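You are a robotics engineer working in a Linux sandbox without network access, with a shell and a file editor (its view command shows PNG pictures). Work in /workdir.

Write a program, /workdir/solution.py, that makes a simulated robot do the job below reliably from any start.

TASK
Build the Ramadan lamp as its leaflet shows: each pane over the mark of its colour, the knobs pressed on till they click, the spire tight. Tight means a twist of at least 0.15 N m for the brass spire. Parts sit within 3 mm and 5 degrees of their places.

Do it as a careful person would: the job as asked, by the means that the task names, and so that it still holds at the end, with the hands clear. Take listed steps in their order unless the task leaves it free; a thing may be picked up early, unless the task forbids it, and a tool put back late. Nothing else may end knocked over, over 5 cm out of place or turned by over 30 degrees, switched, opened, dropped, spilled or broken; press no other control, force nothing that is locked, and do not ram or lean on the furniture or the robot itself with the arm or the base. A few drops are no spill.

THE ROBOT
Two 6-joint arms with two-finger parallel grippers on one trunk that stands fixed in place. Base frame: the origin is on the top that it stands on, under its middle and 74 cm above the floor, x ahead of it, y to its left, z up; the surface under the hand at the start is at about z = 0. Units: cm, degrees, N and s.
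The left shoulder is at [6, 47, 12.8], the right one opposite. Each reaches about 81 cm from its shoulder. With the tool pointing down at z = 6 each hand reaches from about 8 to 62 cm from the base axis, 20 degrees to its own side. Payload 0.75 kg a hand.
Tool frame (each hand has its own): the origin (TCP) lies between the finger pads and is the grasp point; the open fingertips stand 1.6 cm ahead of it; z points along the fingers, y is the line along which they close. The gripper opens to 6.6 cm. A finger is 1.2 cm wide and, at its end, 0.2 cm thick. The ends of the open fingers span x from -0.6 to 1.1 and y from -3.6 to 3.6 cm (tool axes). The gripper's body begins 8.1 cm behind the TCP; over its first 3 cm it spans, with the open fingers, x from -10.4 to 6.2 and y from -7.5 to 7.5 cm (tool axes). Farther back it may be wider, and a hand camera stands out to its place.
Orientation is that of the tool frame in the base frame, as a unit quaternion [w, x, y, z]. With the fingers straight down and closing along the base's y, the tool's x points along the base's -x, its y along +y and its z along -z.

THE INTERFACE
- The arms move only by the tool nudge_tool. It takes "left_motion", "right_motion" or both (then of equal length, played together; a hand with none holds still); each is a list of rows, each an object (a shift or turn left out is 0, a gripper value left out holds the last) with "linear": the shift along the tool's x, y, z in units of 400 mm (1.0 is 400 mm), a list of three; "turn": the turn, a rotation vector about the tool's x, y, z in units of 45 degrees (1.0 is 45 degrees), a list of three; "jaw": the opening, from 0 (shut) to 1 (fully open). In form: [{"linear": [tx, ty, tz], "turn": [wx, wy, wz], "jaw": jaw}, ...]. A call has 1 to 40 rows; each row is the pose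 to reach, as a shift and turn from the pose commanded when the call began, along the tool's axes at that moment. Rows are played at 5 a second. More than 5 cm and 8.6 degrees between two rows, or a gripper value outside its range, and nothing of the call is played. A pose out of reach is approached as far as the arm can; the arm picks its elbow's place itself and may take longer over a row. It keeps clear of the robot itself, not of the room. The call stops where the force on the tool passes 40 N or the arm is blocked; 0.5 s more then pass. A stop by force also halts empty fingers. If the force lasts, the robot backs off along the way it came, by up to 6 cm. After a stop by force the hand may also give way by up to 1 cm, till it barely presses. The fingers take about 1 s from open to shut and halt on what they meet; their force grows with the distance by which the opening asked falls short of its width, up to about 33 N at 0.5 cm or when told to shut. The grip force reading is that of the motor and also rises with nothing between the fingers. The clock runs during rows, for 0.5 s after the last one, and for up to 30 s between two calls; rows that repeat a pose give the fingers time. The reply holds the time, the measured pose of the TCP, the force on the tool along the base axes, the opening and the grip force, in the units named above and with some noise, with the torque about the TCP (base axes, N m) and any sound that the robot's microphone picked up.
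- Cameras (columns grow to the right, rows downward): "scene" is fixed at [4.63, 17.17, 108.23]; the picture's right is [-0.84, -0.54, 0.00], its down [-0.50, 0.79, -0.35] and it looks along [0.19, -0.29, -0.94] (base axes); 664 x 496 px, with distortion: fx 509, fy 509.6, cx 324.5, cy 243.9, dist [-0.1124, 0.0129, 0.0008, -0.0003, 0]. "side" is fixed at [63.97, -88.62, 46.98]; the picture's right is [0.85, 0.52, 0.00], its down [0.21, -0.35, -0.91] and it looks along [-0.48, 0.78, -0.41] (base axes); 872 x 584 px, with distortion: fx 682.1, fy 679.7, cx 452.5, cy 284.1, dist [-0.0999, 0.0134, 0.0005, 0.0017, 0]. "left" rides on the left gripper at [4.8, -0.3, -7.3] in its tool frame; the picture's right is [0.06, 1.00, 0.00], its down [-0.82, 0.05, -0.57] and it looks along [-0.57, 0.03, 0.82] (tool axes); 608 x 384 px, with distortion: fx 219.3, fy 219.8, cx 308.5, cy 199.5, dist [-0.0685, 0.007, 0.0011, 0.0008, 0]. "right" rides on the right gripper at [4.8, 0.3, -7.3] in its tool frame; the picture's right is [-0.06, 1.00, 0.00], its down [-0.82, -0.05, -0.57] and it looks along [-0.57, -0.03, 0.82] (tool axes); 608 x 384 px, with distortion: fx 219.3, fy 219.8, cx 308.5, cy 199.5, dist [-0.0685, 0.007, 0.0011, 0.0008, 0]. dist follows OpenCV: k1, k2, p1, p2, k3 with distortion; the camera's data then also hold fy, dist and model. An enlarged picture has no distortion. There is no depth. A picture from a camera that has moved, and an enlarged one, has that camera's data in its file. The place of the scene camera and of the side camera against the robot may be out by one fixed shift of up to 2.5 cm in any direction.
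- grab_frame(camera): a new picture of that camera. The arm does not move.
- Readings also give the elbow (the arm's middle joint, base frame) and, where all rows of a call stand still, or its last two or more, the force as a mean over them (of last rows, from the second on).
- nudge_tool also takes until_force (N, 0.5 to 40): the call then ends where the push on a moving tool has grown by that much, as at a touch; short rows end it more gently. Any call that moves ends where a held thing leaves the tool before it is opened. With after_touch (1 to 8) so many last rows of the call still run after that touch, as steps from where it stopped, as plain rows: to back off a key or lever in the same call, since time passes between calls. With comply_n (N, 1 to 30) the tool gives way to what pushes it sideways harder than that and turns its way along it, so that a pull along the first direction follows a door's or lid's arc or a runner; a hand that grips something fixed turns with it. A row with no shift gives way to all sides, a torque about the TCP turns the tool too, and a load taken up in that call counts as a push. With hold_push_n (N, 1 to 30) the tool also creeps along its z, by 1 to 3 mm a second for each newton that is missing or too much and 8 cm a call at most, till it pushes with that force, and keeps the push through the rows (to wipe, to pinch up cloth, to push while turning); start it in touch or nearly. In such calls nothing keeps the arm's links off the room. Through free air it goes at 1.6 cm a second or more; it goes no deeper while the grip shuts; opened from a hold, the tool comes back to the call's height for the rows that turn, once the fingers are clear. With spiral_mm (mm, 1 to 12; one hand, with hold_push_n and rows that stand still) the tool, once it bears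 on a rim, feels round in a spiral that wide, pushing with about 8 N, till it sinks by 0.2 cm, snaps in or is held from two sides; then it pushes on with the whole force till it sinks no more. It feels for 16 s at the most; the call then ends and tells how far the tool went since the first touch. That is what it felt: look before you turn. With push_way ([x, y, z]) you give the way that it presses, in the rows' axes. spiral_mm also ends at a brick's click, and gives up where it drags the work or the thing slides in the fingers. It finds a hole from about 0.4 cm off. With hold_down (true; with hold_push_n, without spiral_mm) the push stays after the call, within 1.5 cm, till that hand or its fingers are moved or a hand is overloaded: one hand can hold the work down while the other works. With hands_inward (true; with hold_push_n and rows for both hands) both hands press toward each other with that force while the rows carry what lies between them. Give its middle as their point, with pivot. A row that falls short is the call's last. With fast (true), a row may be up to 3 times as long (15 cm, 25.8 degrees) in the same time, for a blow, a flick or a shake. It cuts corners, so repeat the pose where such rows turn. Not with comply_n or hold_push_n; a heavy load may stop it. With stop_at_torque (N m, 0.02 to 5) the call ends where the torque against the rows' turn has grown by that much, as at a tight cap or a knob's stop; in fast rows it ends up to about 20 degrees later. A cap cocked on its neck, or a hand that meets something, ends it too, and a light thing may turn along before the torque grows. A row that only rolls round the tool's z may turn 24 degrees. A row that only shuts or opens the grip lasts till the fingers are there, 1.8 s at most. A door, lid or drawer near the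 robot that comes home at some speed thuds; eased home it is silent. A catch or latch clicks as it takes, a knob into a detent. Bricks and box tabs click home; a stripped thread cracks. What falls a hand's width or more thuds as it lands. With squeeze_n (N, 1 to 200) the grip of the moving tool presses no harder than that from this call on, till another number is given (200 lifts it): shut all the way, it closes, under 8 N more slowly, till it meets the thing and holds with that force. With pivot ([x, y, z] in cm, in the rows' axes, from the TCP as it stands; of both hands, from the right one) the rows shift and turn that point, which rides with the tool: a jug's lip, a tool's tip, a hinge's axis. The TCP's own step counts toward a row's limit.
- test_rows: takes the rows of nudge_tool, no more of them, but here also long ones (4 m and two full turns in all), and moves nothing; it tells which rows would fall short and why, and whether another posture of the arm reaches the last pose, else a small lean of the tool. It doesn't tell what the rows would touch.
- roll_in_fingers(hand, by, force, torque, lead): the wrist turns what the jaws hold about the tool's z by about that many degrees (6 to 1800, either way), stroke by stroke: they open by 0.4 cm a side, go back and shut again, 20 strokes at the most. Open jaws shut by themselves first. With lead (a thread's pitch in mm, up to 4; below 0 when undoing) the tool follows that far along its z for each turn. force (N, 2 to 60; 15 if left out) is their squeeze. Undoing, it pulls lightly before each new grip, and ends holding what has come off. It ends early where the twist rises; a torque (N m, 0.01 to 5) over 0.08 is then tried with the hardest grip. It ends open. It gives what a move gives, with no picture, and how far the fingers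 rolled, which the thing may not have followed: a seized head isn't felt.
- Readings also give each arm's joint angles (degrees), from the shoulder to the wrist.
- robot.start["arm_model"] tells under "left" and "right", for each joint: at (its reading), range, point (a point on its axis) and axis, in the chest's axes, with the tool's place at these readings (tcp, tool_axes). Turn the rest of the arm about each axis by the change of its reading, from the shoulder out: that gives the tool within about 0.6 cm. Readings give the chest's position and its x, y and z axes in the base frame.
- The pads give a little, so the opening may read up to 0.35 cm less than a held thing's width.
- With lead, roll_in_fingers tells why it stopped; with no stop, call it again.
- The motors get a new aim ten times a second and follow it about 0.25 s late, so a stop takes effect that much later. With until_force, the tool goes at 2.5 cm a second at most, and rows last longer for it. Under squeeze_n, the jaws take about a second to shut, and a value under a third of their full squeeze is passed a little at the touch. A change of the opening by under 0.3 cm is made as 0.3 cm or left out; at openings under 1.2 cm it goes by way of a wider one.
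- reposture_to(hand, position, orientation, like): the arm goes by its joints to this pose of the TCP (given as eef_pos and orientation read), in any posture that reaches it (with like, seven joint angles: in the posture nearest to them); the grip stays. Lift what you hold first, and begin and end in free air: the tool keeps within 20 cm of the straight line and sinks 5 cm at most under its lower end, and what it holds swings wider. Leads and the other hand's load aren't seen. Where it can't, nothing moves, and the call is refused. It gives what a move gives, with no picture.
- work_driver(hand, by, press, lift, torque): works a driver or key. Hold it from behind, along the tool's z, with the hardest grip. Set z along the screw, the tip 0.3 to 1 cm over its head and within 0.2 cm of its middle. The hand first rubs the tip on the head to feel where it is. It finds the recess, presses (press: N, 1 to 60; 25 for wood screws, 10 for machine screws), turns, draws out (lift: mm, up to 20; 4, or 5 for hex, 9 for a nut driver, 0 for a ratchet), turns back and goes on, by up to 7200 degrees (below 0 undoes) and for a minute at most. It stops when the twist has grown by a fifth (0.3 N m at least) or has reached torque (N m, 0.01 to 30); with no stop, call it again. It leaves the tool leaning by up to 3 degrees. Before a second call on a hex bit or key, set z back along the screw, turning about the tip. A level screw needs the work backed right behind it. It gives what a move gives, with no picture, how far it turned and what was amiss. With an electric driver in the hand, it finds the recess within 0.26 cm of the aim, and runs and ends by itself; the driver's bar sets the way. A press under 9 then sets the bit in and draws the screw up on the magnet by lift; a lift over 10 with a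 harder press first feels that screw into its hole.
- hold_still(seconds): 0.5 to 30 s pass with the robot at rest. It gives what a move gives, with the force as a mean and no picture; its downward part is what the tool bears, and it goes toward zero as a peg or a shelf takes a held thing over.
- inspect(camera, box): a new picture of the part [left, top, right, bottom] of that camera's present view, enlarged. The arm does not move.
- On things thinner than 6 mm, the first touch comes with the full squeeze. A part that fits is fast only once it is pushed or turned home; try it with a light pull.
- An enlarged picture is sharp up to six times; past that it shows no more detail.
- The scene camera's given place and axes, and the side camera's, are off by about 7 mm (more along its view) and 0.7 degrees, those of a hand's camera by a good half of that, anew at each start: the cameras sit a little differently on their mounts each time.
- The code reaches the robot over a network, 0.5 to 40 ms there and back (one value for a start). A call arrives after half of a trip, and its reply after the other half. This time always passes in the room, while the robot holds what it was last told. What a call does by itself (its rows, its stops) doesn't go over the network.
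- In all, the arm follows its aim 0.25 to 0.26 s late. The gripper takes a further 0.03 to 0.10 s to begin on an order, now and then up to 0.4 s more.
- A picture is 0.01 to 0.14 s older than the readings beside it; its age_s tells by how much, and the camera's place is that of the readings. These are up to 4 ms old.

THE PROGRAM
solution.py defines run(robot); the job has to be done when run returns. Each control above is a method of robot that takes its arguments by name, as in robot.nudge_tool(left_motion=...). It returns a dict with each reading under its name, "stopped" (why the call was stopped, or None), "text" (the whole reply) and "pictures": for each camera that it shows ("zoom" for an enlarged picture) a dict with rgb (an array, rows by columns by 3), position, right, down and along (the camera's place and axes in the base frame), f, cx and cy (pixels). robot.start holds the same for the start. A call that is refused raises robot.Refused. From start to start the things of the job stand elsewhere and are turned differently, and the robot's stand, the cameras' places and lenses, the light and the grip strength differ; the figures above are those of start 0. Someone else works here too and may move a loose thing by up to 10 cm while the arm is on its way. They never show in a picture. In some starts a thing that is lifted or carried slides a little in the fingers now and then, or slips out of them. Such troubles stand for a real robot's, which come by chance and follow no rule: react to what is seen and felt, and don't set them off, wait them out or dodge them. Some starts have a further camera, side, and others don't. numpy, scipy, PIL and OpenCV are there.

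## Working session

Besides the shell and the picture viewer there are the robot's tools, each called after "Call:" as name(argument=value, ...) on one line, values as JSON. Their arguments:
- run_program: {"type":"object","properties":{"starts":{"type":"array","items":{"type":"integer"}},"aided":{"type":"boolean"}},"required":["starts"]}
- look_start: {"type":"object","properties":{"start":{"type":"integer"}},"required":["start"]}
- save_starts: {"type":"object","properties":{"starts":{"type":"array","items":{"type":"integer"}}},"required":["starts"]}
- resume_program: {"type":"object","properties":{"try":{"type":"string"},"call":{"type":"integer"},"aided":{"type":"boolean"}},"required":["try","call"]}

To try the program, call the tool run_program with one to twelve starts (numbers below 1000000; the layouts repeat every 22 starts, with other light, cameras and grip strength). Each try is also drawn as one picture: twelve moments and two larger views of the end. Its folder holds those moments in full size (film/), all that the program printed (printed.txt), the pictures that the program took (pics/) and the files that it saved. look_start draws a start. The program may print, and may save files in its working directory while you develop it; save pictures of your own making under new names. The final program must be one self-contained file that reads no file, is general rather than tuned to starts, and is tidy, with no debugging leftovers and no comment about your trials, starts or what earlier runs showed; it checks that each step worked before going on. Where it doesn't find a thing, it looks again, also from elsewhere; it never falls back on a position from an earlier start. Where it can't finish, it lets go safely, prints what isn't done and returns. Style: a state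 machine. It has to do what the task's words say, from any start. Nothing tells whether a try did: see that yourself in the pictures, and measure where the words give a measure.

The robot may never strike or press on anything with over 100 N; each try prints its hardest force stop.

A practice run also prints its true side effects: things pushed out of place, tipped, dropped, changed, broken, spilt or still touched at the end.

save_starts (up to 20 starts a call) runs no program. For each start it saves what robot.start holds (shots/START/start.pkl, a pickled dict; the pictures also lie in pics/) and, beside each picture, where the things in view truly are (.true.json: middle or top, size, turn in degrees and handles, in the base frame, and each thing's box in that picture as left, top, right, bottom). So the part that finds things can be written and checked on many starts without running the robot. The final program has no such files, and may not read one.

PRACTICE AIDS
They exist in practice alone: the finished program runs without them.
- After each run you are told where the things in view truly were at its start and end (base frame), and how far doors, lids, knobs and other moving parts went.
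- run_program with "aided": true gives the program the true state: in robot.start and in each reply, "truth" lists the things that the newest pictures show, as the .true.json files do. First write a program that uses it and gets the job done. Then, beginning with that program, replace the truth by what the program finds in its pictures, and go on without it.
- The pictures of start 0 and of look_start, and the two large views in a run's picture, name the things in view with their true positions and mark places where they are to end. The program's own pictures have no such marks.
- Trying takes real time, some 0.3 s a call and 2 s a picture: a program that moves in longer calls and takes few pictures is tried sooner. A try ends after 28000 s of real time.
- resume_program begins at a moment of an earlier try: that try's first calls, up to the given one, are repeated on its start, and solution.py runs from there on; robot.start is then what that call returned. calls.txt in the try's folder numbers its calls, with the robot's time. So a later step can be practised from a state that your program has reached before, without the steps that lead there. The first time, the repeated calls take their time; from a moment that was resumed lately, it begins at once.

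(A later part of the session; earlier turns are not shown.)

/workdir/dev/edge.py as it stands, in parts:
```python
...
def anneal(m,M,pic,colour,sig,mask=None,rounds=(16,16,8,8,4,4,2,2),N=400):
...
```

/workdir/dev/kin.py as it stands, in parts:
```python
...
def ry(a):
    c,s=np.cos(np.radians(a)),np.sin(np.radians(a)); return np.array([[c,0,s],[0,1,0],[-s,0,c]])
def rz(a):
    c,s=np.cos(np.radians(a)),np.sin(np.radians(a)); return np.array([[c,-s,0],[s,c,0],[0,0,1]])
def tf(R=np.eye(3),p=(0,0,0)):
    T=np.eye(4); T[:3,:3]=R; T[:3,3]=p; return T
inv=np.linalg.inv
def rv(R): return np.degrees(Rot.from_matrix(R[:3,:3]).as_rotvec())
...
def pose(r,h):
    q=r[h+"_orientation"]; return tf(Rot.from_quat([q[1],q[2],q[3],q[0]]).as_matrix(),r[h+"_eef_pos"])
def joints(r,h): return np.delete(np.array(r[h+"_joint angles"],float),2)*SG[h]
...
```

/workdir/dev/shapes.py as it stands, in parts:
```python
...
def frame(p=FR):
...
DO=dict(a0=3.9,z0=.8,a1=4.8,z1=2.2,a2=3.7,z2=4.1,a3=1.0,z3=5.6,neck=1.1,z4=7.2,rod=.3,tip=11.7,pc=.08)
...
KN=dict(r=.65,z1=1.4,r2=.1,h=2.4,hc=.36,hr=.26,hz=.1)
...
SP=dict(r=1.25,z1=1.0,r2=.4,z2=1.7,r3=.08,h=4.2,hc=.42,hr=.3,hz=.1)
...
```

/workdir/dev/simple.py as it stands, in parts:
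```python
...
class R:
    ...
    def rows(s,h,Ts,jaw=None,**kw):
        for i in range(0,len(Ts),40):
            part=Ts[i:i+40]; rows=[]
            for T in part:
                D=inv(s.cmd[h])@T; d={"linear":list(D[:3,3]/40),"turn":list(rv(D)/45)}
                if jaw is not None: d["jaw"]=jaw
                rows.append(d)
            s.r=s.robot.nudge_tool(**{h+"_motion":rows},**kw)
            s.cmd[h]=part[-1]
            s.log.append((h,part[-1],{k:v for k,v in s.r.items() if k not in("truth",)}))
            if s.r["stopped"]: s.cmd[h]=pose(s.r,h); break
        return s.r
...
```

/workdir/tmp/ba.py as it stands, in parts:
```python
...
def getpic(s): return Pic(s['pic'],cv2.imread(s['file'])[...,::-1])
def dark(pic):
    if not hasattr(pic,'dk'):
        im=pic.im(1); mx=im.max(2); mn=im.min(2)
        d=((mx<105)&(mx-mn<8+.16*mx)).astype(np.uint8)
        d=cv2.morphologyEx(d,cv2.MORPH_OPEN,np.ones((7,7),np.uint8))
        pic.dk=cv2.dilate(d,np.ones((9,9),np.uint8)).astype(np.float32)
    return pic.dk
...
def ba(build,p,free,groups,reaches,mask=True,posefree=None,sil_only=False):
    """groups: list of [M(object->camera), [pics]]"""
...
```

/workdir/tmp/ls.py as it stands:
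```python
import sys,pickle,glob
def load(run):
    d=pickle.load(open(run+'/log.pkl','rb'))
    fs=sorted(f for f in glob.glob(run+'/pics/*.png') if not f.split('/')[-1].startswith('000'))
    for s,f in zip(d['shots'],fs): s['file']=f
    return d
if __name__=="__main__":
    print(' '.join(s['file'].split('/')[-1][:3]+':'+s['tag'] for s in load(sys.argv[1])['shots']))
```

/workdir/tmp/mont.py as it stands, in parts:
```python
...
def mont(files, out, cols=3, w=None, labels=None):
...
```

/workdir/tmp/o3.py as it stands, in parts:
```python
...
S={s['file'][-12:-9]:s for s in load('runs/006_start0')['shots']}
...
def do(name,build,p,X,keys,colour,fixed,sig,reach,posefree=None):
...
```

View /workdir/tmp/a.png

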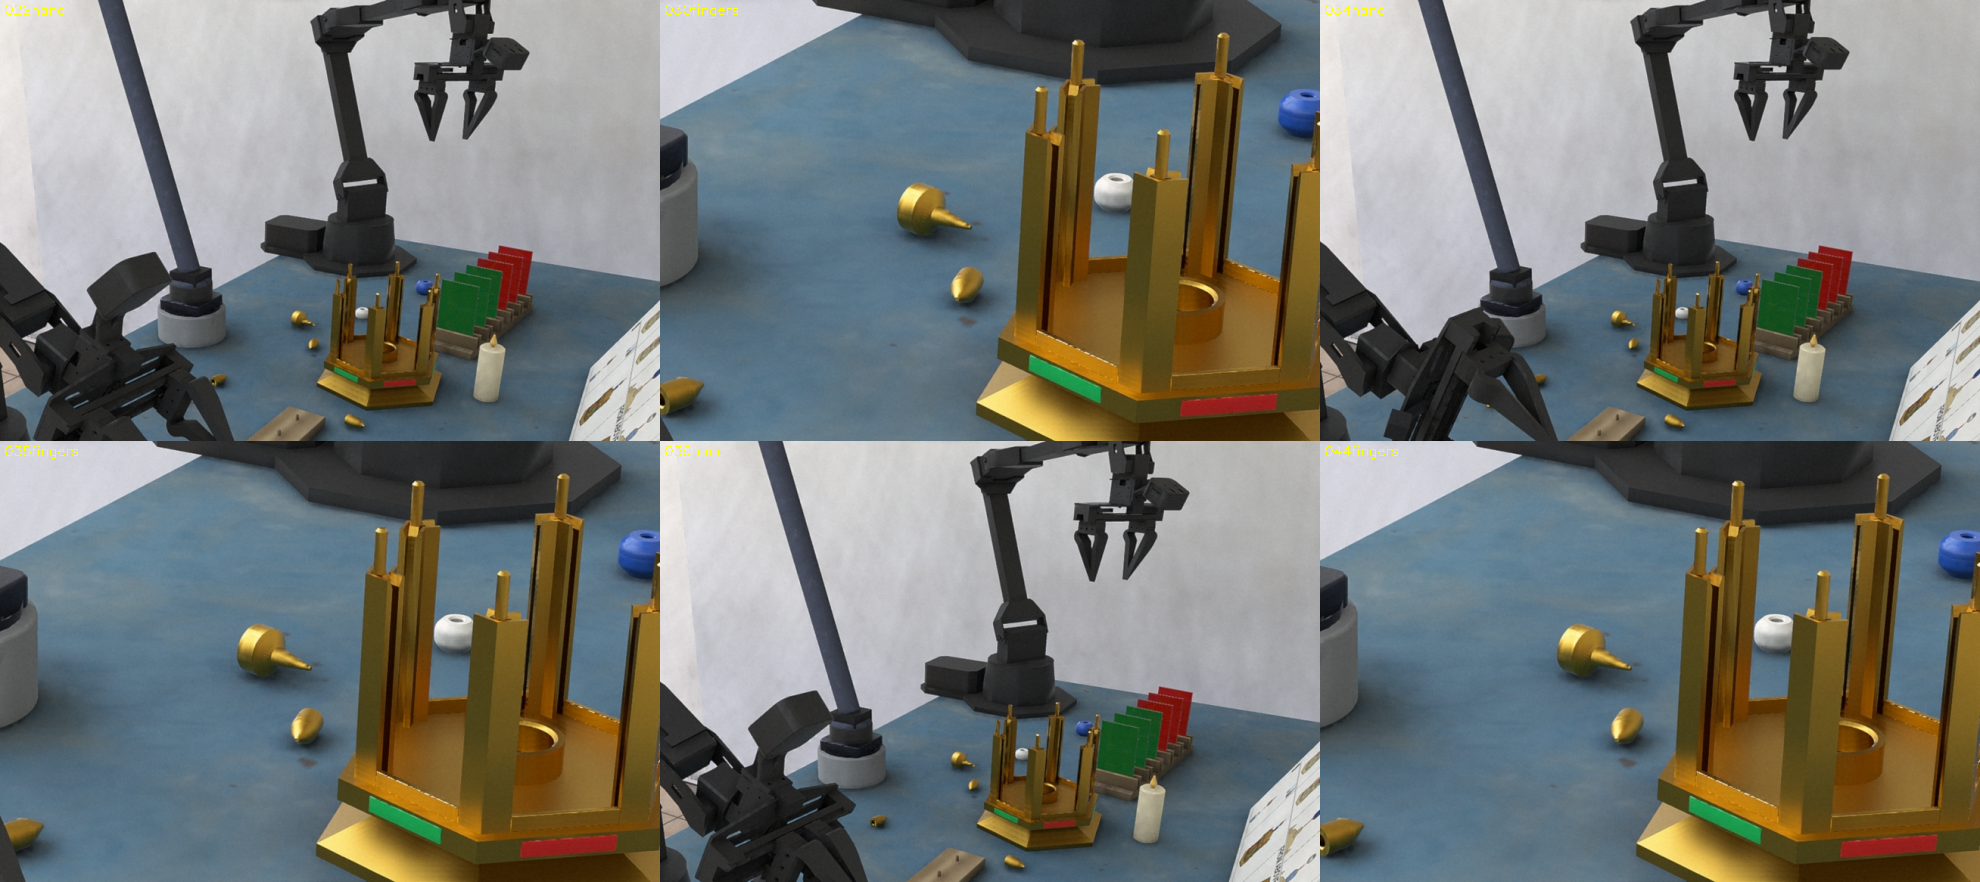

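View /workdir/tmp/b.png

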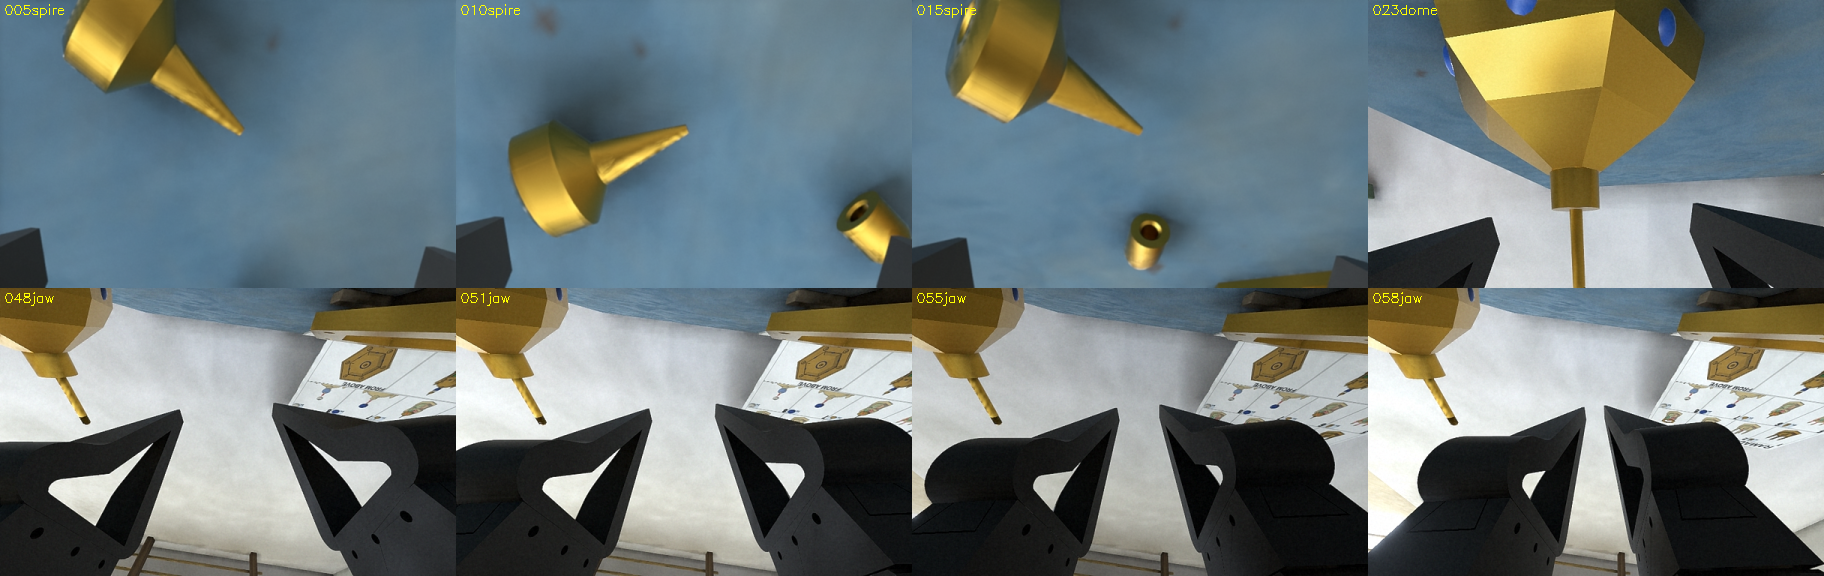

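```bash
cd /workdir; python3 - <<'E'
import sys; sys.path[:0]=['tmp','dev']
from ls import load; from kin import *
np.set_printoptions(precision=2,suppress=True,linewidth=200)
L=load('runs/007_start0')['log']; base=set(L[0][2])
for i,(h,T,r) in enumerate(L):
    D=inv(T)@pose(r,h); ex={k:r[k] for k in r if k not in base}
    if (8<i<20) or ex or r['stopped']: print(i,h,r['time_s'],D[:3,3],rv(D),joints(r,h),r['stopped'],ex)
print(L[12][2]['text'][-700:])
E
```

```text
9 left 18.3 [0.05 0.23 0.73] [ 0.42  0.24 -0.2 ] [-31.4 -24.8 105.7  -0.4  99.2  -1.6] None {}
10 right 19.2 [0.01 0.   0.  ] [ 0.11 -0.   -0.11] [39.2  1.1 82.9 -0.2 96.7 38.9] None {"right joints allow a turn about the tool's z of": [130.0, -210.0]}
11 right 22.7 [-0.09  0.15  0.  ] [-0.25  0.06  0.45] [  2.2 -48.  159.2 -55.1  12.8  60.6] None {"right joints allow a turn about the tool's z of": [110.0, -240.0]}
12 right 24.8 [-0.42  0.12 -0.03] [-0.03 -0.33  0.88] [   2.3  -25.9  170.2 -156.4   28.   165.6] None {"right joints allow a turn about the tool's z of": [10.0, -340.0]}
13 right 25.6 [ 2.59  0.24 12.14] [  5.74 -26.07   5.77] [  -2.4  -38.6  167.  -131.5    6.4  134.6] None {'right hand out of reach, approached as far as the arm can': "row 1 (row 1: the arm can't take that pose from this posture; short by 0.5 cm and 1.0 degrees)", "right joints allow a turn about the tool's z of": [50.0, -150.0]}
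14 right 26.7 [10.11 -1.18 10.32] [ 20.05 -61.8   28.26] [  -2.   -39.4  164.8 -175.8    9.6  174.1] None {'right hand out of reach, approached as far as the arm can': 'row 2 (row 2: joint 4, 6 at its end (1 is at the shoulder); short by 0.4 cm and 1.0 degrees)', "right joints allow a turn about the tool's z of": [10.0, -340.0]}
15 right 27.4 [10.06 -1.21 10.25] [ 20.21 -61.89  27.76] [  -2.   -39.4  164.8 -176.3    9.7  174.1] None {"right joints allow a turn about the tool's z of": [10.0, -340.0]}
16 right 29.4 [10.02 -1.25 10.17] [ 20.35 -61.96  27.87] [  -2.   -39.4  164.7 -176.3    9.8  174.1] None {"right joints allow a turn about the tool's z of": [10.0, -340.0]}
17 right 32.5 [ 1.27  9.85 10.04] [62.44 20.46 27.49] [  -1.8  -39.   164.6 -175.8   10.6   83.6] None {"right joints allow a turn about the tool's z of": [100.0, -250.0]}
18 right 34.5 [ 1.27  9.84 10.  ] [62.44 20.46 27.49] [  -1.8  -39.   164.6 -175.9   10.6   83.6] None {"right joints allow a turn about the tool's z of": [100.0, -250.0]}
19 right 37.6 [ 9.87 -1.32  9.96] [ 20.77 -62.54  27.92] [  -1.3  -39.2  164.5 -170.8   10.5  168.9] None {"right joints allow a turn about the tool's z of": [10.0, -340.0]}
20 right 39.5 [ 9.86 -1.32  9.94] [ 20.89 -62.51  27.92] [  -1.3  -39.2  164.5 -170.8   10.5  168.9] None {"right joints allow a turn about the tool's z of": [10.0, -340.0]}
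21 right 43.1 [1.25 9.76 9.87] [62.86 20.39 27.79] [  -1.4  -39.1  164.5 -173.6   10.7   81.9] None {"right joints allow a turn about the tool's z of": [100.0, -250.0]}
22 right 45.0 [1.28 9.77 9.86] [62.7  20.62 27.46] [  -1.6  -39.1  164.4 -174.6   10.7   82.3] None {"right joints allow a turn about the tool's z of": [100.0, -250.0]}
23 right 48.2 [ 2.58 -4.54 12.32] [ 29.94 -56.71   7.07] [  51.6   23.7  160.7 -120.    92.4  175.1] None {'right hand out of reach, approached as far as the arm can': 'row 13 (row 13: joint 6 at its end (1 is at the shoulder); short by 1.3 cm and 9.0 degrees)', "right joints allow a turn about the tool's z of": [0.0, -350.0]}
24 right 50.1 [ 2.56 -4.51 12.33] [ 29.87 -56.82   7.2 ] [  51.6   23.7  160.6 -120.    92.4  175.1] None {"right joints allow a turn about the tool's z of": [0.0, -350.0]}
25 right 52.3 [ 2.56 -4.5  12.38] [ 29.84 -56.9    7.08] [  51.6   24.   160.5 -120.    92.6  175.4] None {"right joints allow a turn about the tool's z of": [0.0, -350.0]}
26 right 54.4 [ 2.57 -4.5  12.41] [ 30.04 -56.76   6.91] [  51.6   24.   160.5 -120.    92.5  175.1] None {"right joints allow a turn about the tool's z of": [0.0, -350.0]}
27 right 56.6 [ 2.57 -4.48 12.41] [ 29.87 -56.82   7.2 ] [  51.7   24.   160.4 -119.9   92.5  175.3] None {"right joints allow a turn about the tool's z of": [0.0, -350.0]}
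28 right 58.7 [ 2.55 -4.45 12.35] [ 29.9  -57.07   7.17] [  51.8   24.   160.4 -119.8   92.7  175.5] None {"right joints allow a turn about the tool's z of": [0.0, -350.0]}
29 right 61.5 [ 2.54 -4.44 12.36] [ 29.96 -57.08   7.4 ] [  51.8   24.   160.4 -119.8   92.7  175.5] None {"right joints allow a turn about the tool's z of": [0.0, -350.0]}
30 right 63.8 [  5.75 -16.07  13.95] [ 60.49 -24.22  -7.13] [  64.1   34.1  119.7 -119.3   76.6  111.3] stopped in row 9 (right hand): the force on the tool passed its limit at 58 N (the readings are from after the stop); the commanded pose is now the measured one {"right joints allow a turn about the tool's z of": [60.0, -280.0], 'stops so far': '1, the hardest at 58 N', 'stopped in row 9 (right hand)': 'the force on the tool passed its limit at 58 N (the readings are from after the stop); the commanded pose is now the measured one'}
31 right 66.5 [ 0.74  0.03 -0.16] [ 0.07  0.3  -0.47] [ 71.9  -6.3 111.1 -18.9  43.9  17.2] None {"right joints allow a turn about the tool's z of": [150.0, -190.0], 'stops so far': '1, the hardest at 58 N'}
32 right 68.4 [ 0.55  0.11 -0.5 ] [ 0.07 -0.52 -0.36] [50.9 19.6 70.2 20.3 84.  -5.4] None {"right joints allow a turn about the tool's z of": [180.0, -170.0], 'stops so far': '1, the hardest at 58 N'}
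33 right 69.5 [ 0.48  0.14 -0.57] [ 0.12 -0.59 -0.48] [50.9 19.7 69.9 20.3 84.1 -5.4] None {"right joints allow a turn about the tool's z of": [180.0, -170.0], 'stops so far': '1, the hardest at 58 N'}
34 right 72.1 [ 0.07  0.34 -0.04] [ 0.3   0.08 -0.26] [ 85.1  14.5  81.9 -35.6  78.4  -1.5] None {"right joints allow a turn about the tool's z of": [170.0, -170.0], 'stops so far': '1, the hardest at 58 N'}
35 right 73.2 [ 0.08  0.33 -0.05] [ 0.3   0.08 -0.26] [ 85.1  14.5  82.  -35.6  78.3  -1.5] None {"right joints allow a turn about the tool's z of": [170.0, -170.0], 'stops so far': '1, the hardest at 58 N'}
36 right 75.1 [0.16 0.35 0.09] [-0.04  0.45 -0.1 ] [ 61.1   5.3  89.9   0.3  62.2 -58.6] None {"right joints allow a turn about the tool's z of": [230.0, -110.0], 'stops so far': '1, the hardest at 58 N'}
37 right 76.2 [0.16 0.36 0.09] [-0.04  0.45 -0.1 ] [ 61.1   5.3  90.    0.4  62.2 -58.6] None {"right joints allow a turn about the tool's z of": [230.0, -110.0], 'stops so far': '1, the hardest at 58 N'}
38 right 78.4 [-0.07  0.33 -0.01] [-0.05 -0.12 -0.02] [  64.5    1.6   98.7   -7.1   49.2 -101.7] None {"right joints allow a turn about the tool's z of": [270.0, -70.0], 'stops so far': '1, the hardest at 58 N'}
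39 right 79.5 [-0.08  0.34 -0.02] [-0.05 -0.12 -0.02] [  64.5    1.6   98.7   -7.1   49.2 -101.7] None {"right joints allow a turn about the tool's z of": [270.0, -70.0], 'stops so far': '1, the hardest at 58 N'}
40 right 84.0 [ 0.27 -0.44 -0.66] [-0.3  -0.43  0.04] [ 72.4  11.7  83.2 -13.3  69.2  58. ] None {"right joints allow a turn about the tool's z of": [110.0, -230.0], 'stops so far': '1, the hardest at 58 N'}
41 right 85.2 [ 0.26 -0.43 -0.66] [-0.3  -0.43  0.04] [ 72.4  11.7  83.1 -13.3  69.2  58. ] None {"right joints allow a turn about the tool's z of": [110.0, -230.0], 'stops so far': '1, the hardest at 58 N'}
42 right 87.9 [ 0.36  0.33 -0.7 ] [ 0.23 -0.36 -0.26] [ 59.2  15.1  78.1   5.4  73.6 -31.5] None {"right joints allow a turn about the tool's z of": [200.0, -140.0], 'stops so far': '1, the hardest at 58 N'}
43 right 89.0 [ 0.35  0.32 -0.7 ] [ 0.23 -0.36 -0.26] [ 59.2  15.1  78.    5.4  73.6 -31.5] None {"right joints allow a turn about the tool's z of": [200.0, -140.0], 'stops so far': '1, the hardest at 58 N'}
44 right 92.3 [ 0.15 -0.52 -0.6 ] [-0.56 -0.11 -0.39] [62.9 29.  51.1  3.8 95.5 70.1] None {"right joints allow a turn about the tool's z of": [100.0, -240.0], 'stops so far': '1, the hardest at 58 N'}
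45 right 93.5 [ 0.19 -0.49 -0.61] [-0.57 -0.12 -0.17] [63.  29.  51.1  3.8 95.5 70.3] None {"right joints allow a turn about the tool's z of": [100.0, -240.0], 'stops so far': '1, the hardest at 58 N'}
46 right 98.2 [-0.07  0.37  0.07] [-0.21  0.24 -0.22] [ 69.4  10.2  83.  -13.9  68.6 -66.9] None {"right joints allow a turn about the tool's z of": [240.0, -100.0], 'stops so far': '1, the hardest at 58 N'}
47 right 99.3 [-0.07  0.4   0.07] [-0.21  0.24 -0.22] [ 69.4  10.2  83.1 -13.9  68.6 -66.9] None {"right joints allow a turn about the tool's z of": [240.0, -100.0], 'stops so far': '1, the hardest at 58 N'}
48 right 103.0 [ 0.55 -0.12 -0.51] [-0.33 -0.65 -0.46] [60.7 12.4 74.2  6.  79.3 31.3] None {"right joints allow a turn about the tool's z of": [140.0, -200.0], 'stops so far': '1, the hardest at 58 N'}
49 right 104.2 [ 0.53 -0.11 -0.52] [-0.33 -0.65 -0.46] [60.7 12.4 74.2  6.1 79.3 31.3] None {"right joints allow a turn about the tool's z of": [140.0, -200.0], 'stops so far': '1, the hardest at 58 N'}
50 right 105.5 [ 0.29 -0.03 -0.95] [-0.68 -0.59 -0.68] [60.5 13.7 77.8  7.8 73.1 46. ] None {"right joints allow a turn about the tool's z of": [120.0, -220.0], 'stops so far': '1, the hardest at 58 N'}
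51 right 106.6 [ 0.29 -0.04 -0.92] [-0.68 -0.61 -0.57] [60.5 13.7 77.8  7.8 73.1 46.1] None {"right joints allow a turn about the tool's z of": [120.0, -220.0], 'stops so far': '1, the hardest at 58 N'}
52 right 108.3 [ 0.   -0.37  0.02] [ 0.37  0.38 -0.53] [55.3  6.9 90.  18.5 61.9 66.9] None {"right joints allow a turn about the tool's z of": [100.0, -240.0], 'stops so far': '1, the hardest at 58 N'}
53 right 109.5 [ 0.   -0.37  0.01] [ 0.24  0.46 -0.27] [55.3  6.9 90.  18.5 61.9 67. ] None {"right joints allow a turn about the tool's z of": [100.0, -240.0], 'stops so far': '1, the hardest at 58 N'}
54 right 112.2 [ 0.5  -0.05 -0.67] [-0.21 -0.28  0.15] [59.7 12.1 80.8  6.6 72.1  4.5] None {"right joints allow a turn about the tool's z of": [170.0, -180.0], 'stops so far': '1, the hardest at 58 N'}
55 right 113.3 [ 0.48 -0.05 -0.68] [-0.21 -0.28  0.15] [59.7 12.2 80.8  6.6 72.1  4.5] None {"right joints allow a turn about the tool's z of": [170.0, -180.0], 'stops so far': '1, the hardest at 58 N'}
56 right 115.9 [ 0.14 -0.4  -0.49] [-0.53 -0.18 -0.22] [ 74.7  23.   63.3 -15.   86.4  82.2] None {"right joints allow a turn about the tool's z of": [90.0, -250.0], 'stops so far': '1, the hardest at 58 N'}
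57 right 117.0 [ 0.13 -0.39 -0.5 ] [-0.53 -0.18 -0.22] [ 74.7  23.   63.2 -15.   86.4  82.2] None {"right joints allow a turn about the tool's z of": [90.0, -250.0], 'stops so far': '1, the hardest at 58 N'}
58 right 121.3 [0.33 0.22 0.32] [-0.54  0.09  0.17] [ 49.1  20.9  66.3  18.5  85.2 -82.1] None {"right joints allow a turn about the tool's z of": [250.0, -90.0], 'stops so far': '1, the hardest at 58 N'}
59 right 122.4 [0.33 0.23 0.31] [-0.54  0.09  0.17] [ 49.1  20.9  66.3  18.5  85.2 -82.1] None {"right joints allow a turn about the tool's z of": [250.0, -90.0], 'stops so far': '1, the hardest at 58 N'}
60 right 124.8 [ 0.05  0.43 -0.04] [ 0.1   0.07 -0.83] [ 82.5  11.   86.8 -33.4  72.5 -13.7] None {"right joints allow a turn about the tool's z of": [180.0, -160.0], 'stops so far': '1, the hardest at 58 N'}
61 right 125.9 [ 0.06  0.44 -0.05] [ 0.1   0.07 -0.83] [ 82.5  11.   86.8 -33.4  72.5 -13.7] None {"right joints allow a turn about the tool's z of": [180.0, -160.0], 'stops so far': '1, the hardest at 58 N'}
62 right 128.8 [ 0.3  -0.07  0.05] [ 0.13  0.07 -0.56] [56.   4.5 91.  14.2 63.7 17. ] None {"right joints allow a turn about the tool's z of": [150.0, -190.0], 'stops so far': '1, the hardest at 58 N'}
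63 right 129.9 [ 0.31 -0.07  0.04] [ 0.13  0.07 -0.56] [56.   4.5 91.  14.2 63.7 17. ] None {"right joints allow a turn about the tool's z of": [150.0, -190.0], 'stops so far': '1, the hardest at 58 N'}
64 right 133.3 [-0.24 -0.38 -0.61] [-0.68  0.13 -0.28] [ 65.6  39.7  35.3  -0.9 103.7 117.5] None {"right joints allow a turn about the tool's z of": [50.0, -290.0], 'stops so far': '1, the hardest at 58 N'}
65 right 134.4 [-0.24 -0.38 -0.6 ] [-0.68  0.13 -0.28] [ 65.6  39.7  35.3  -0.9 103.7 117.5] None {"right joints allow a turn about the tool's z of": [50.0, -290.0], 'stops so far': '1, the hardest at 58 N'}
66 right 139.7 [0.09 0.31 0.39] [-0.18  0.25 -0.03] [ 67.3  20.9  68.  -10.2  81.7 -59.9] None {"right joints allow a turn about the tool's z of": [230.0, -110.0], 'stops so far': '1, the hardest at 58 N'}
67 right 140.9 [0.1  0.32 0.38] [-0.18  0.25 -0.03] [ 67.3  20.8  68.  -10.2  81.7 -59.9] None {"right joints allow a turn about the tool's z of": [230.0, -110.0], 'stops so far': '1, the hardest at 58 N'}
68 right 146.2 [-0.28 -0.48 -0.58] [-0.53 -0.05 -0.41] [ 67.4  39.6  33.1  -4.  105.8 115.5] None {"right joints allow a turn about the tool's z of": [60.0, -290.0], 'stops so far': '1, the hardest at 58 N'}
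69 right 147.3 [-0.28 -0.47 -0.59] [-0.53 -0.05 -0.41] [ 67.4  39.6  33.1  -4.  105.8 115.5] None {"right joints allow a turn about the tool's z of": [60.0, -290.0], 'stops so far': '1, the hardest at 58 N'}
70 right 154.5 [-0.18  0.18  0.3 ] [-0.31 -0.3  -0.2 ] [  58.    21.7   62.7    6.    82.8 -140.1] None {"right joints allow a turn about the tool's z of": [310.0, -30.0], 'stops so far': '1, the hardest at 58 N'}
71 right 155.6 [-0.2   0.19  0.29] [-0.31 -0.29 -0.08] [  58.    21.7   62.8    6.    82.8 -140.1] None {"right joints allow a turn about the tool's z of": [310.0, -30.0], 'stops so far': '1, the hardest at 58 N'}
72 right 161.1 [ 0.39 -0.18  0.05] [ 0.26 -0.08 -0.58] [ 73.7  10.6  82.  -14.   71.4  62.2] None {"right joints allow a turn about the tool's z of": [110.0, -230.0], 'stops so far': '1, the hardest at 58 N'}
73 right 162.2 [ 0.4  -0.19  0.04] [ 0.26 -0.08 -0.58] [ 73.7  10.6  82.1 -14.   71.4  62.2] None {"right joints allow a turn about the tool's z of": [110.0, -230.0], 'stops so far': '1, the hardest at 58 N'}
74 right 165.2 [-0.01 -0.34 -0.22] [-1.2  -0.51  0.44] [ 27.4 -41.7 116.7  -8.1  86.2  26.7] None {"right joints allow a turn about the tool's z of": [150.0, -200.0], 'stops so far': '1, the hardest at 58 N'}
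75 left 167.9 [-0.14  0.29  0.03] [ 0.13 -0.17  0.01] [-65.1  33.7  44.7   0.2 100.1 -77.8] None {'stops so far': '1, the hardest at 58 N'}
76 left 169.0 [-0.15  0.28  0.03] [ 0.13 -0.17  0.01] [-65.1  33.8  44.6   0.2 100.1 -77.8] None {'stops so far': '1, the hardest at 58 N'}
77 left 170.9 [-0.05  0.43  0.79] [-0.85  0.53 -0.37] [-59.4   4.8  95.   -8.9  57.  -32.1] None {'stops so far': '1, the hardest at 58 N'}
78 left 172.1 [-0.05  0.44  0.79] [-0.63  0.48 -0.39] [-59.4   4.8  95.   -8.9  57.  -32.1] None {'stops so far': '1, the hardest at 58 N'}
79 left 174.2 [0.41 0.28 0.07] [-0.32 -0.18 -0.44] [-46.4  10.6  83.8 -24.5  73.9  32.6] None {'stops so far': '1, the hardest at 58 N'}
80 left 175.3 [0.4  0.28 0.06] [-0.32 -0.18 -0.44] [-46.4  10.6  83.8 -24.5  73.9  32.6] None {'stops so far': '1, the hardest at 58 N'}
81 left 178.9 [-0.37  0.12  0.03] [ 0.14 -0.27 -0.27] [-62.9  30.6  44.3  -2.9 100.4 -83.6] None {'stops so far': '1, the hardest at 58 N'}
82 left 180.0 [-0.37  0.1   0.01] [ 0.14 -0.27 -0.27] [-62.9  30.6  44.1  -2.9 100.4 -83.6] None {'stops so far': '1, the hardest at 58 N'}
83 left 183.5 [ 0.1  -0.94  0.82] [-0.02 -0.95 -0.41] [ -46.4   26.9   59.2  -25.6   87.5 -171.3] None {'stops so far': '1, the hardest at 58 N'}
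84 left 184.6 [ 0.1  -0.94  0.81] [ 0.03 -0.85 -0.38] [ -46.4   26.9   59.2  -25.6   87.5 -171.3] None {'stops so far': '1, the hardest at 58 N'}
85 left 193.2 [ 0.24 -0.32 -0.01] [-0.12  0.1  -0.71] [-59.   29.2  52.1  -3.5  91.  129.3] None {'stops so far': '1, the hardest at 58 N'}
86 left 194.1 [ 0.2  -0.41  0.01] [-0.01 -0.05 -0.77] [-59.2  29.3  52.   -3.1  91.1 136.9] None {'stops so far': '1, the hardest at 58 N'}
87 left 195.2 [ 0.2 -0.4  0. ] [-0.01 -0.05 -0.77] [-59.2  29.3  52.   -3.1  91.1 136.9] None {'stops so far': '1, the hardest at 58 N'}
88 left 200.6 [-0.27  0.13  1.27] [-1.06  0.46 -0.09] [-69.2  25.7  64.3   8.8  85.1 -52. ] None {'stops so far': '1, the hardest at 58 N'}
89 left 201.7 [-0.26  0.13  1.25] [-1.06  0.46 -0.09] [-69.2  25.6  64.3   8.8  85.1 -52. ] None {'stops so far': '1, the hardest at 58 N'}
90 left 204.4 [0.17 0.19 0.16] [-0.33 -0.11 -0.28] [-61.9  31.   52.8   0.6  95.5  31.2] None {'stops so far': '1, the hardest at 58 N'}
91 left 205.6 [0.16 0.19 0.15] [-0.33 -0.11 -0.28] [-61.9  31.   52.8   0.6  95.5  31.2] None {'stops so far': '1, the hardest at 58 N'}
92 left 208.1 [ 0.22 -0.23  0.11] [ 0.12  0.26 -0.32] [-58.3  33.9  47.1  -4.   96.6 101.1] None {'stops so far': '1, the hardest at 58 N'}
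93 left 209.2 [ 0.23 -0.21  0.1 ] [ 0.01  0.24 -0.32] [-58.2  33.9  47.1  -4.   96.6 101.1] None {'stops so far': '1, the hardest at 58 N'}
94 left 210.7 [ 0.34 -0.34  0.73] [0.69 0.19 0.07] [-55.8   2.   98.9  -9.6  50.4 106.1] None {'stops so far': '1, the hardest at 58 N'}
95 left 211.9 [ 0.34 -0.35  0.73] [ 0.69  0.22 -0.04] [-55.8   1.9  98.9  -9.6  50.4 106.1] None {'stops so far': '1, the hardest at 58 N'}
96 left 217.2 [-0.41  0.19  0.11] [ 0.01 -0.27 -0.05] [-62.7  26.4  58.9  -3.3  88.3 -77.4] None {'stops so far': '1, the hardest at 58 N'}
97 left 218.3 [-0.4   0.18  0.1 ] [ 0.01 -0.27 -0.05] [-62.7  26.4  58.9  -3.3  88.4 -77.4] None {'stops so far': '1, the hardest at 58 N'}
98 left 223.1 [ 0.53 -0.04  0.84] [ 0.65  0.28 -0.35] [-50.2  11.   85.7 -18.2  66.2  91.8] None {'stops so far': '1, the hardest at 58 N'}
99 left 224.2 [ 0.53 -0.04  0.82] [ 0.65  0.28 -0.35] [-50.2  11.   85.8 -18.2  66.2  91.8] None {'stops so far': '1, the hardest at 58 N'}
100 left 228.1 [-0.22  0.79  1.14] [-0.77  0.67 -0.57] [-56.8  10.2  83.9 -12.1  69.8 -40.9] None {'stops so far': '1, the hardest at 58 N'}
101 left 229.2 [-0.25  0.77  1.07] [-0.77  0.67 -0.57] [-56.8  10.2  83.8 -12.1  69.8 -40.9] None {'stops so far': '1, the hardest at 58 N'}
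102 left 230.6 [-0.09  0.4   0.04] [-0.05 -0.03 -0.04] [-66.1  28.2  55.9   3.2  93.1 -43.3] None {'stops so far': '1, the hardest at 58 N'}
103 left 231.7 [-0.11  0.4   0.03] [-0.05 -0.03 -0.04] [-66.1  28.2  55.8   3.3  93.1 -43.3] None {'stops so far': '1, the hardest at 58 N'}
104 left 234.2 [0.3  0.29 0.73] [-0.19  0.83 -0.29] [-59.    1.  100.7  -5.9  51.6  21.7] None {'stops so far': '1, the hardest at 58 N'}
105 left 235.3 [0.31 0.29 0.72] [-0.15  0.82 -0.14] [-59.    0.9 100.8  -5.9  51.5  21.7] None {'stops so far': '1, the hardest at 58 N'}
106 left 236.8 [0.11 0.44 0.11] [-0.15 -0.28 -0.24] [-60.   22.7  58.   -3.5  93.    4.7] None {'stops so far': '1, the hardest at 58 N'}
107 left 238.0 [0.09 0.45 0.09] [-0.15 -0.28 -0.24] [-60.   22.7  57.9  -3.5  93.1   4.7] None {'stops so far': '1, the hardest at 58 N'}
108 left 240.5 [ 0.02 -0.2   1.08] [0.67 0.94 0.03] [-75.1  17.3  76.6  23.6  77.3  39.6] None {'stops so far': '1, the hardest at 58 N'}
109 left 241.6 [ 0.02 -0.21  1.06] [0.67 0.94 0.03] [-75.1  17.3  76.7  23.6  77.3  39.6] None {'stops so far': '1, the hardest at 58 N'}
110 left 247.2 [-0.28  0.2   1.01] [-0.58 -1.09  0.28] [ -70.7   15.1   80.    11.7   67.  -136.5] None {'stops so far': '1, the hardest at 58 N'}
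111 left 248.3 [-0.28  0.2   0.99] [-0.58 -1.09  0.28] [ -70.7   15.1   80.1   11.7   67.  -136.5] None {'stops so far': '1, the hardest at 58 N'}
112 left 249.8 [-0.35 -0.26  0.17] [ 0.37 -0.05 -0.15] [ -64.6   40.9   32.     0.9  105.1 -136.6] None {'stops so far': '1, the hardest at 58 N'}
113 left 250.9 [-0.33 -0.27  0.15] [ 0.37 -0.05 -0.15] [ -64.6   41.1   31.6    0.9  105.3 -136.6] None {'stops so far': '1, the hardest at 58 N'}
114 left 254.1 [-0.29  0.05  1.29] [-1.13  0.63 -0.37] [-64.1  35.2  42.3  -0.2 103.3 -45.1] None {'stops so far': '1, the hardest at 58 N'}
115 left 255.2 [-0.27  0.06  1.26] [-1.13  0.63 -0.37] [-64.1  35.1  42.3  -0.2 103.3 -45.1] None {'stops so far': '1, the hardest at 58 N'}
116 left 257.7 [-0.18 -0.02  1.21] [-0.92 -0.52 -0.16] [ -72.4   24.    63.    12.6   84.2 -114.6] None {'stops so far': '1, the hardest at 58 N'}
117 left 258.8 [-0.18 -0.02  1.19] [-0.92 -0.52 -0.16] [ -72.4   24.    63.1   12.6   84.2 -114.7] None {'stops so far': '1, the hardest at 58 N'}
118 left 263.4 [0.31 0.12 0.97] [ 0.49  0.92 -0.16] [-63.1  14.2  80.4   3.2  71.   37.9] None {'stops so far': '1, the hardest at 58 N'}
119 left 264.5 [0.32 0.11 0.97] [ 0.56  0.83 -0.18] [-63.1  14.2  80.4   3.2  71.   37.9] None {'stops so far': '1, the hardest at 58 N'}
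120 left 267.8 [-0.02  0.11  0.37] [ 0.92 -0.28 -0.05] [-28.4 -41.2 117.5   8.8  85.3 -27.6] None {'stops so far': '1, the hardest at 58 N'}
eft_wrist_torque: [-0.04, -0.12, -0.02]
left_gripper_width: 6.59
left_gripper_force: 0.1
left_joint angles: [31.4, -24.8, 0.0, 105.4, 0.4, 99.4, 1.6]
left_elbow: [-0.11, 50.71, 42.49]
right_eef_pos: [33.16, -49.64, 8.73]
right_orientation: [0.516, 0.081, 0.852, -0.041]
right_wrist_force: [0.0, -1.3, 3.9]
right_mean force: [0.69, -0.81, 2.78]
right_wrist_torque: [0.08, 0.17, -0.04]
right_gripper_width: 6.59
right_gripper_force: 0.1
right_joint angles: [2.3, -25.9, 0.0, 170.2, -156.4, 28.0, 165.6]
right_elbow: [-1.71, -47.28, 42.39]
right joints allow a turn about the tool's z of: [10.0, -340.0]
chest position: [0.01, 0.01, 12.81]
chest axes: [[1.0, 0.0, 0.0], [0.0, 1.0, 0.0], [0.0, 0.0, 1.0]]
```

```bash
cd /workdir
sed -i 's/if s.r\["stopped"\]: s.cmd/if s.r["stopped"] or "out of reach" in s.r["text"]: print("STOP",s.r["stopped"]); s.cmd/' dev/simple.py
cat > tmp/o4.py <<'E'
from o3 import *
import o3
S.update({'7'+s['file'][-12:-9]:s for s in load('runs/007_start0')['shots']})
DO.update(a0=4.3,z0=.6,z1=2.2,z2=3.7,a2=3.75,z3=5.7,a3=1.17,neck=1.1,z4=7.2)
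do('dome',dome,DO,tf(rz(92),[38.5,-50.7,0]),['086','091','096+097','7023','s010'],yellow,['tip','a1'],[1.5,1.5,.7,3,3,3],.4)
do('knob',knob,KN,tf(rz(85)@ry(90),[10.7,-19.2,.65])@tf(p=(0,0,-1.2)),['057','062','072'],yellow,['r'],[.7,.7,.7,5,5,0],.15)
do('spire',spire,SP,tf(rz(-20)@ry(90),[13.4,10.5,1.25]),['7005','7010','7015'],yellow,['r'],[.7,.7,.7,20,20,0],.25)
mont(ims,'tmp/a.png',4,500)
E
cat > tmp/cal.py <<'E'
from ba import *
import pickle
m=frame(); F=tf(rz(-77),[30,.8,0]); out=[]
for s in load('runs/007_start0')['shots']:
    if s['tag']!='cal': continue
    p=getpic(s); best=None
    M=anneal(m,inv(p.C)@F,p,yellow,[.8,.8,.5,2,2,2],dark(p),rounds=(8,8,8,4,4,4,2,2,1,1))
    G=[[M,[p]]]; ba(lambda q:m,{},[],G,[.3,.3,.2,.2,.1,.1,.1,.1]); M=G[0][0]
    h=s['cam']; D=inv(p.C)@F@inv(M); out.append((h,s['r'],p.C,F@inv(M)))
    print(h[0],D[:3,3].round(2),rv(D).round(2),joints(s['r'],h).round())
pickle.dump(out,open('tmp/cal.pkl','wb'))
E
rm tmp/?.png; python3 tmp/o4.py;  python3 tmp/cal.py | paste - - | cut -c5-9,23-
```

```text
rms 1.3958355856818545
rms 0.5874314054547997
dome {'a0': 3.689, 'z0': 1.329, 'a1': 4.8, 'z1': 2.247, 'a2': 3.985, 'z2': 3.494, 'a3': 1.24, 'z3': 5.507, 'neck': 1.247, 'z4': 7.285, 'rod': 0.335, 'tip': 11.7, 'pc': -0.005}
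rms 1.3997644675107865
rms 0.5111726741953293
knob {'r': 0.65, 'z1': 1.449, 'r2': 0.108, 'h': 2.479, 'hc': 0.369, 'hr': 0.285, 'hz': 0.086}
rms 1.6905944887310072
rms 0.3679472975752236
spire {'r': 1.25, 'z1': 1.017, 'r2': 0.484, 'z2': 1.617, 'r3': 0.095, 'h': 3.844, 'hc': 1.253, 'hr': 0.265, 'hz': 0.258}
0.330	r [ 0.1   0.58 -0.01] [-0.25  2.16 -2.66] [ 72.  -6. 111. -19.  44.  17.]
0.359	r [0.18 0.36 0.03] [ 0.69  1.06 -2.58] [51. 20. 70. 20. 84. -5.]
0.3255	r [ 0.01  0.62 -0.2 ] [-0.32  0.9  -2.25] [ 85.  14.  82. -36.  78.  -2.]
0.346	r [ 0.04  0.51 -0.07] [ 1.02  2.19 -2.34] [ 61.   5.  90.   0.  62. -59.]
0.356	r [-0.09  0.47 -0.13] [ 0.69  2.84 -2.13] [  64.    2.   99.   -7.   49. -102.]
0.3534	r [ 0.2   0.47 -0.1 ] [-0.98  1.9  -2.25] [ 72.  12.  83. -13.  69.  58.]
0.3564	r [ 0.14  0.48 -0.08] [ 0.89  1.61 -2.49] [ 59.  15.  78.   5.  74. -32.]
0.356	r [ 0.13  0.25 -0.03] [-1.29  1.54 -1.81] [63. 29. 51.  4. 96. 70.]
0.353	r [-0.02  0.56 -0.2 ] [ 1.04  1.97 -2.15] [ 69.  10.  83. -14.  69. -67.]
0.374	r [ 0.16  0.37 -0.07] [-0.4   1.24 -2.56] [61. 12. 74.  6. 79. 31.]
0.373	r [ 0.16  0.33 -0.05] [-0.68  1.53 -2.59] [60. 14. 78.  8. 73. 46.]
0.368	r [0.09 0.21 0.  ] [-0.82  1.85 -2.73] [55.  7. 90. 18. 62. 67.]
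0.337	r [ 0.16  0.43 -0.06] [ 0.15  1.39 -2.73] [60. 12. 81.  7. 72.  4.]
0.3326	r [ 0.13  0.41 -0.18] [-1.35  2.06 -1.59] [ 75.  23.  63. -15.  86.  82.]
0.3623	r [0.1  0.46 0.01] [ 1.6   2.48 -1.56] [ 49.  21.  66.  18.  85. -82.]
0.3276	r [-0.03  0.63 -0.23] [-0.    1.05 -2.41] [ 82.  11.  87. -33.  72. -14.]
0.3337	r [ 0.13  0.35 -0.02] [ 0.12  1.58 -2.81] [56.  4. 91. 14. 64. 17.]
0.353	r [ 0.    0.26 -0.11] [-1.32  2.34 -0.9 ] [ 66.  40.  35.  -1. 104. 118.]
0.3483	r [ 0.1   0.56 -0.2 ] [ 1.15  1.64 -2.02] [ 67.  21.  68. -10.  82. -60.]
0.3476	r [ 0.02  0.31 -0.11] [-1.3   2.3  -0.82] [ 67.  40.  33.  -4. 106. 116.]
0.3515	r [ 0.02  0.45 -0.07] [ 0.67  3.25 -0.99] [  58.   22.   63.    6.   83. -140.]
0.370	r [ 0.17  0.49 -0.09] [-1.    1.92 -2.11] [ 74.  11.  82. -14.  71.  62.]
0.4594	l [-0.    0.62  0.32] [ 1.7  -0.71  0.03] [-65.  34.  45.   0. 100. -78.]
0.488l [0.03 0.39 0.28] [ 0.62 -0.72 -0.97] [-59.   5.  95.  -9.  57. -32.]
0.473	l [-0.01  0.21  0.19] [-0.6  -0.83 -0.55] [-46.  11.  84. -24.  74.  33.]
0.443	l [-0.05  0.64  0.3 ] [ 1.72 -0.63  0.1 ] [-63.  31.  44.  -3. 100. -84.]
0.464	l [-0.45  0.41  0.06] [1.01 0.87 0.99] [ -46.   27.   59.  -26.   88. -171.]
0.459	l [-0.54  0.    0.11] [-0.45  0.85  0.89] [-59.  29.  52.  -3.  91. 137.]
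0.4626	l [0.13 0.45 0.36] [ 1.36 -0.89 -0.53] [-69.  26.  64.   9.  85. -52.]
0.466	l [ 0.11 -0.09  0.14] [-0.73 -1.15 -0.41] [-62.  31.  53.   1.  96.  31.]
0.462	l [-0.32 -0.13  0.06] [-1.1   0.17  0.59] [-58.  34.  47.  -4.  97. 101.]
0.4616	l [-0.31 -0.08  0.11] [-0.46  0.71 -0.14] [-56.   2.  99. -10.  50. 106.]
0.4395	l [-0.04  0.62  0.28] [ 1.71 -0.66 -0.21] [-63.  26.  59.  -3.  88. -77.]
0.487	l [-0.21  0.02  0.08] [-0.8   0.45  0.1 ] [-50.  11.  86. -18.  66.  92.]
0.459	l [0.01 0.46 0.23] [ 0.92 -0.91 -0.88] [-57.  10.  84. -12.  70. -41.]
0.4677	l [0.2  0.42 0.27] [ 1.15 -1.22 -0.5 ] [-66.  28.  56.   3.  93. -43.]
0.446l [0.05 0.11 0.2 ] [-0.25 -0.35 -0.88] [-59.   1. 101.  -6.  52.  22.]
0.4724	l [0.19 0.09 0.14] [-0.12 -1.39 -0.6 ] [-60.  23.  58.  -4.  93.   5.]
0.4643	l [-0.01 -0.27  0.2 ] [-0.61 -0.79 -0.73] [-75.  17.  77.  24.  77.  40.]
0.4557	l [-0.43  0.52  0.44] [1.28 0.66 0.14] [ -71.   15.   80.   12.   67. -136.]
0.442	l [-0.44  0.56  0.34] [1.46 0.4  0.95] [ -65.   41.   32.    1.  105. -137.]
0.439	l [0.21 0.49 0.28] [ 1.21 -1.37 -0.32] [-64.  35.  42.  -0. 103. -45.]
0.469	l [-0.31  0.61  0.49] [1.69 0.38 0.27] [ -72.   24.   63.   13.   84. -115.]
0.486	l [ 0.   -0.07  0.17] [-0.65 -0.64 -0.66] [-63.  14.  80.   3.  71.  38.]
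```

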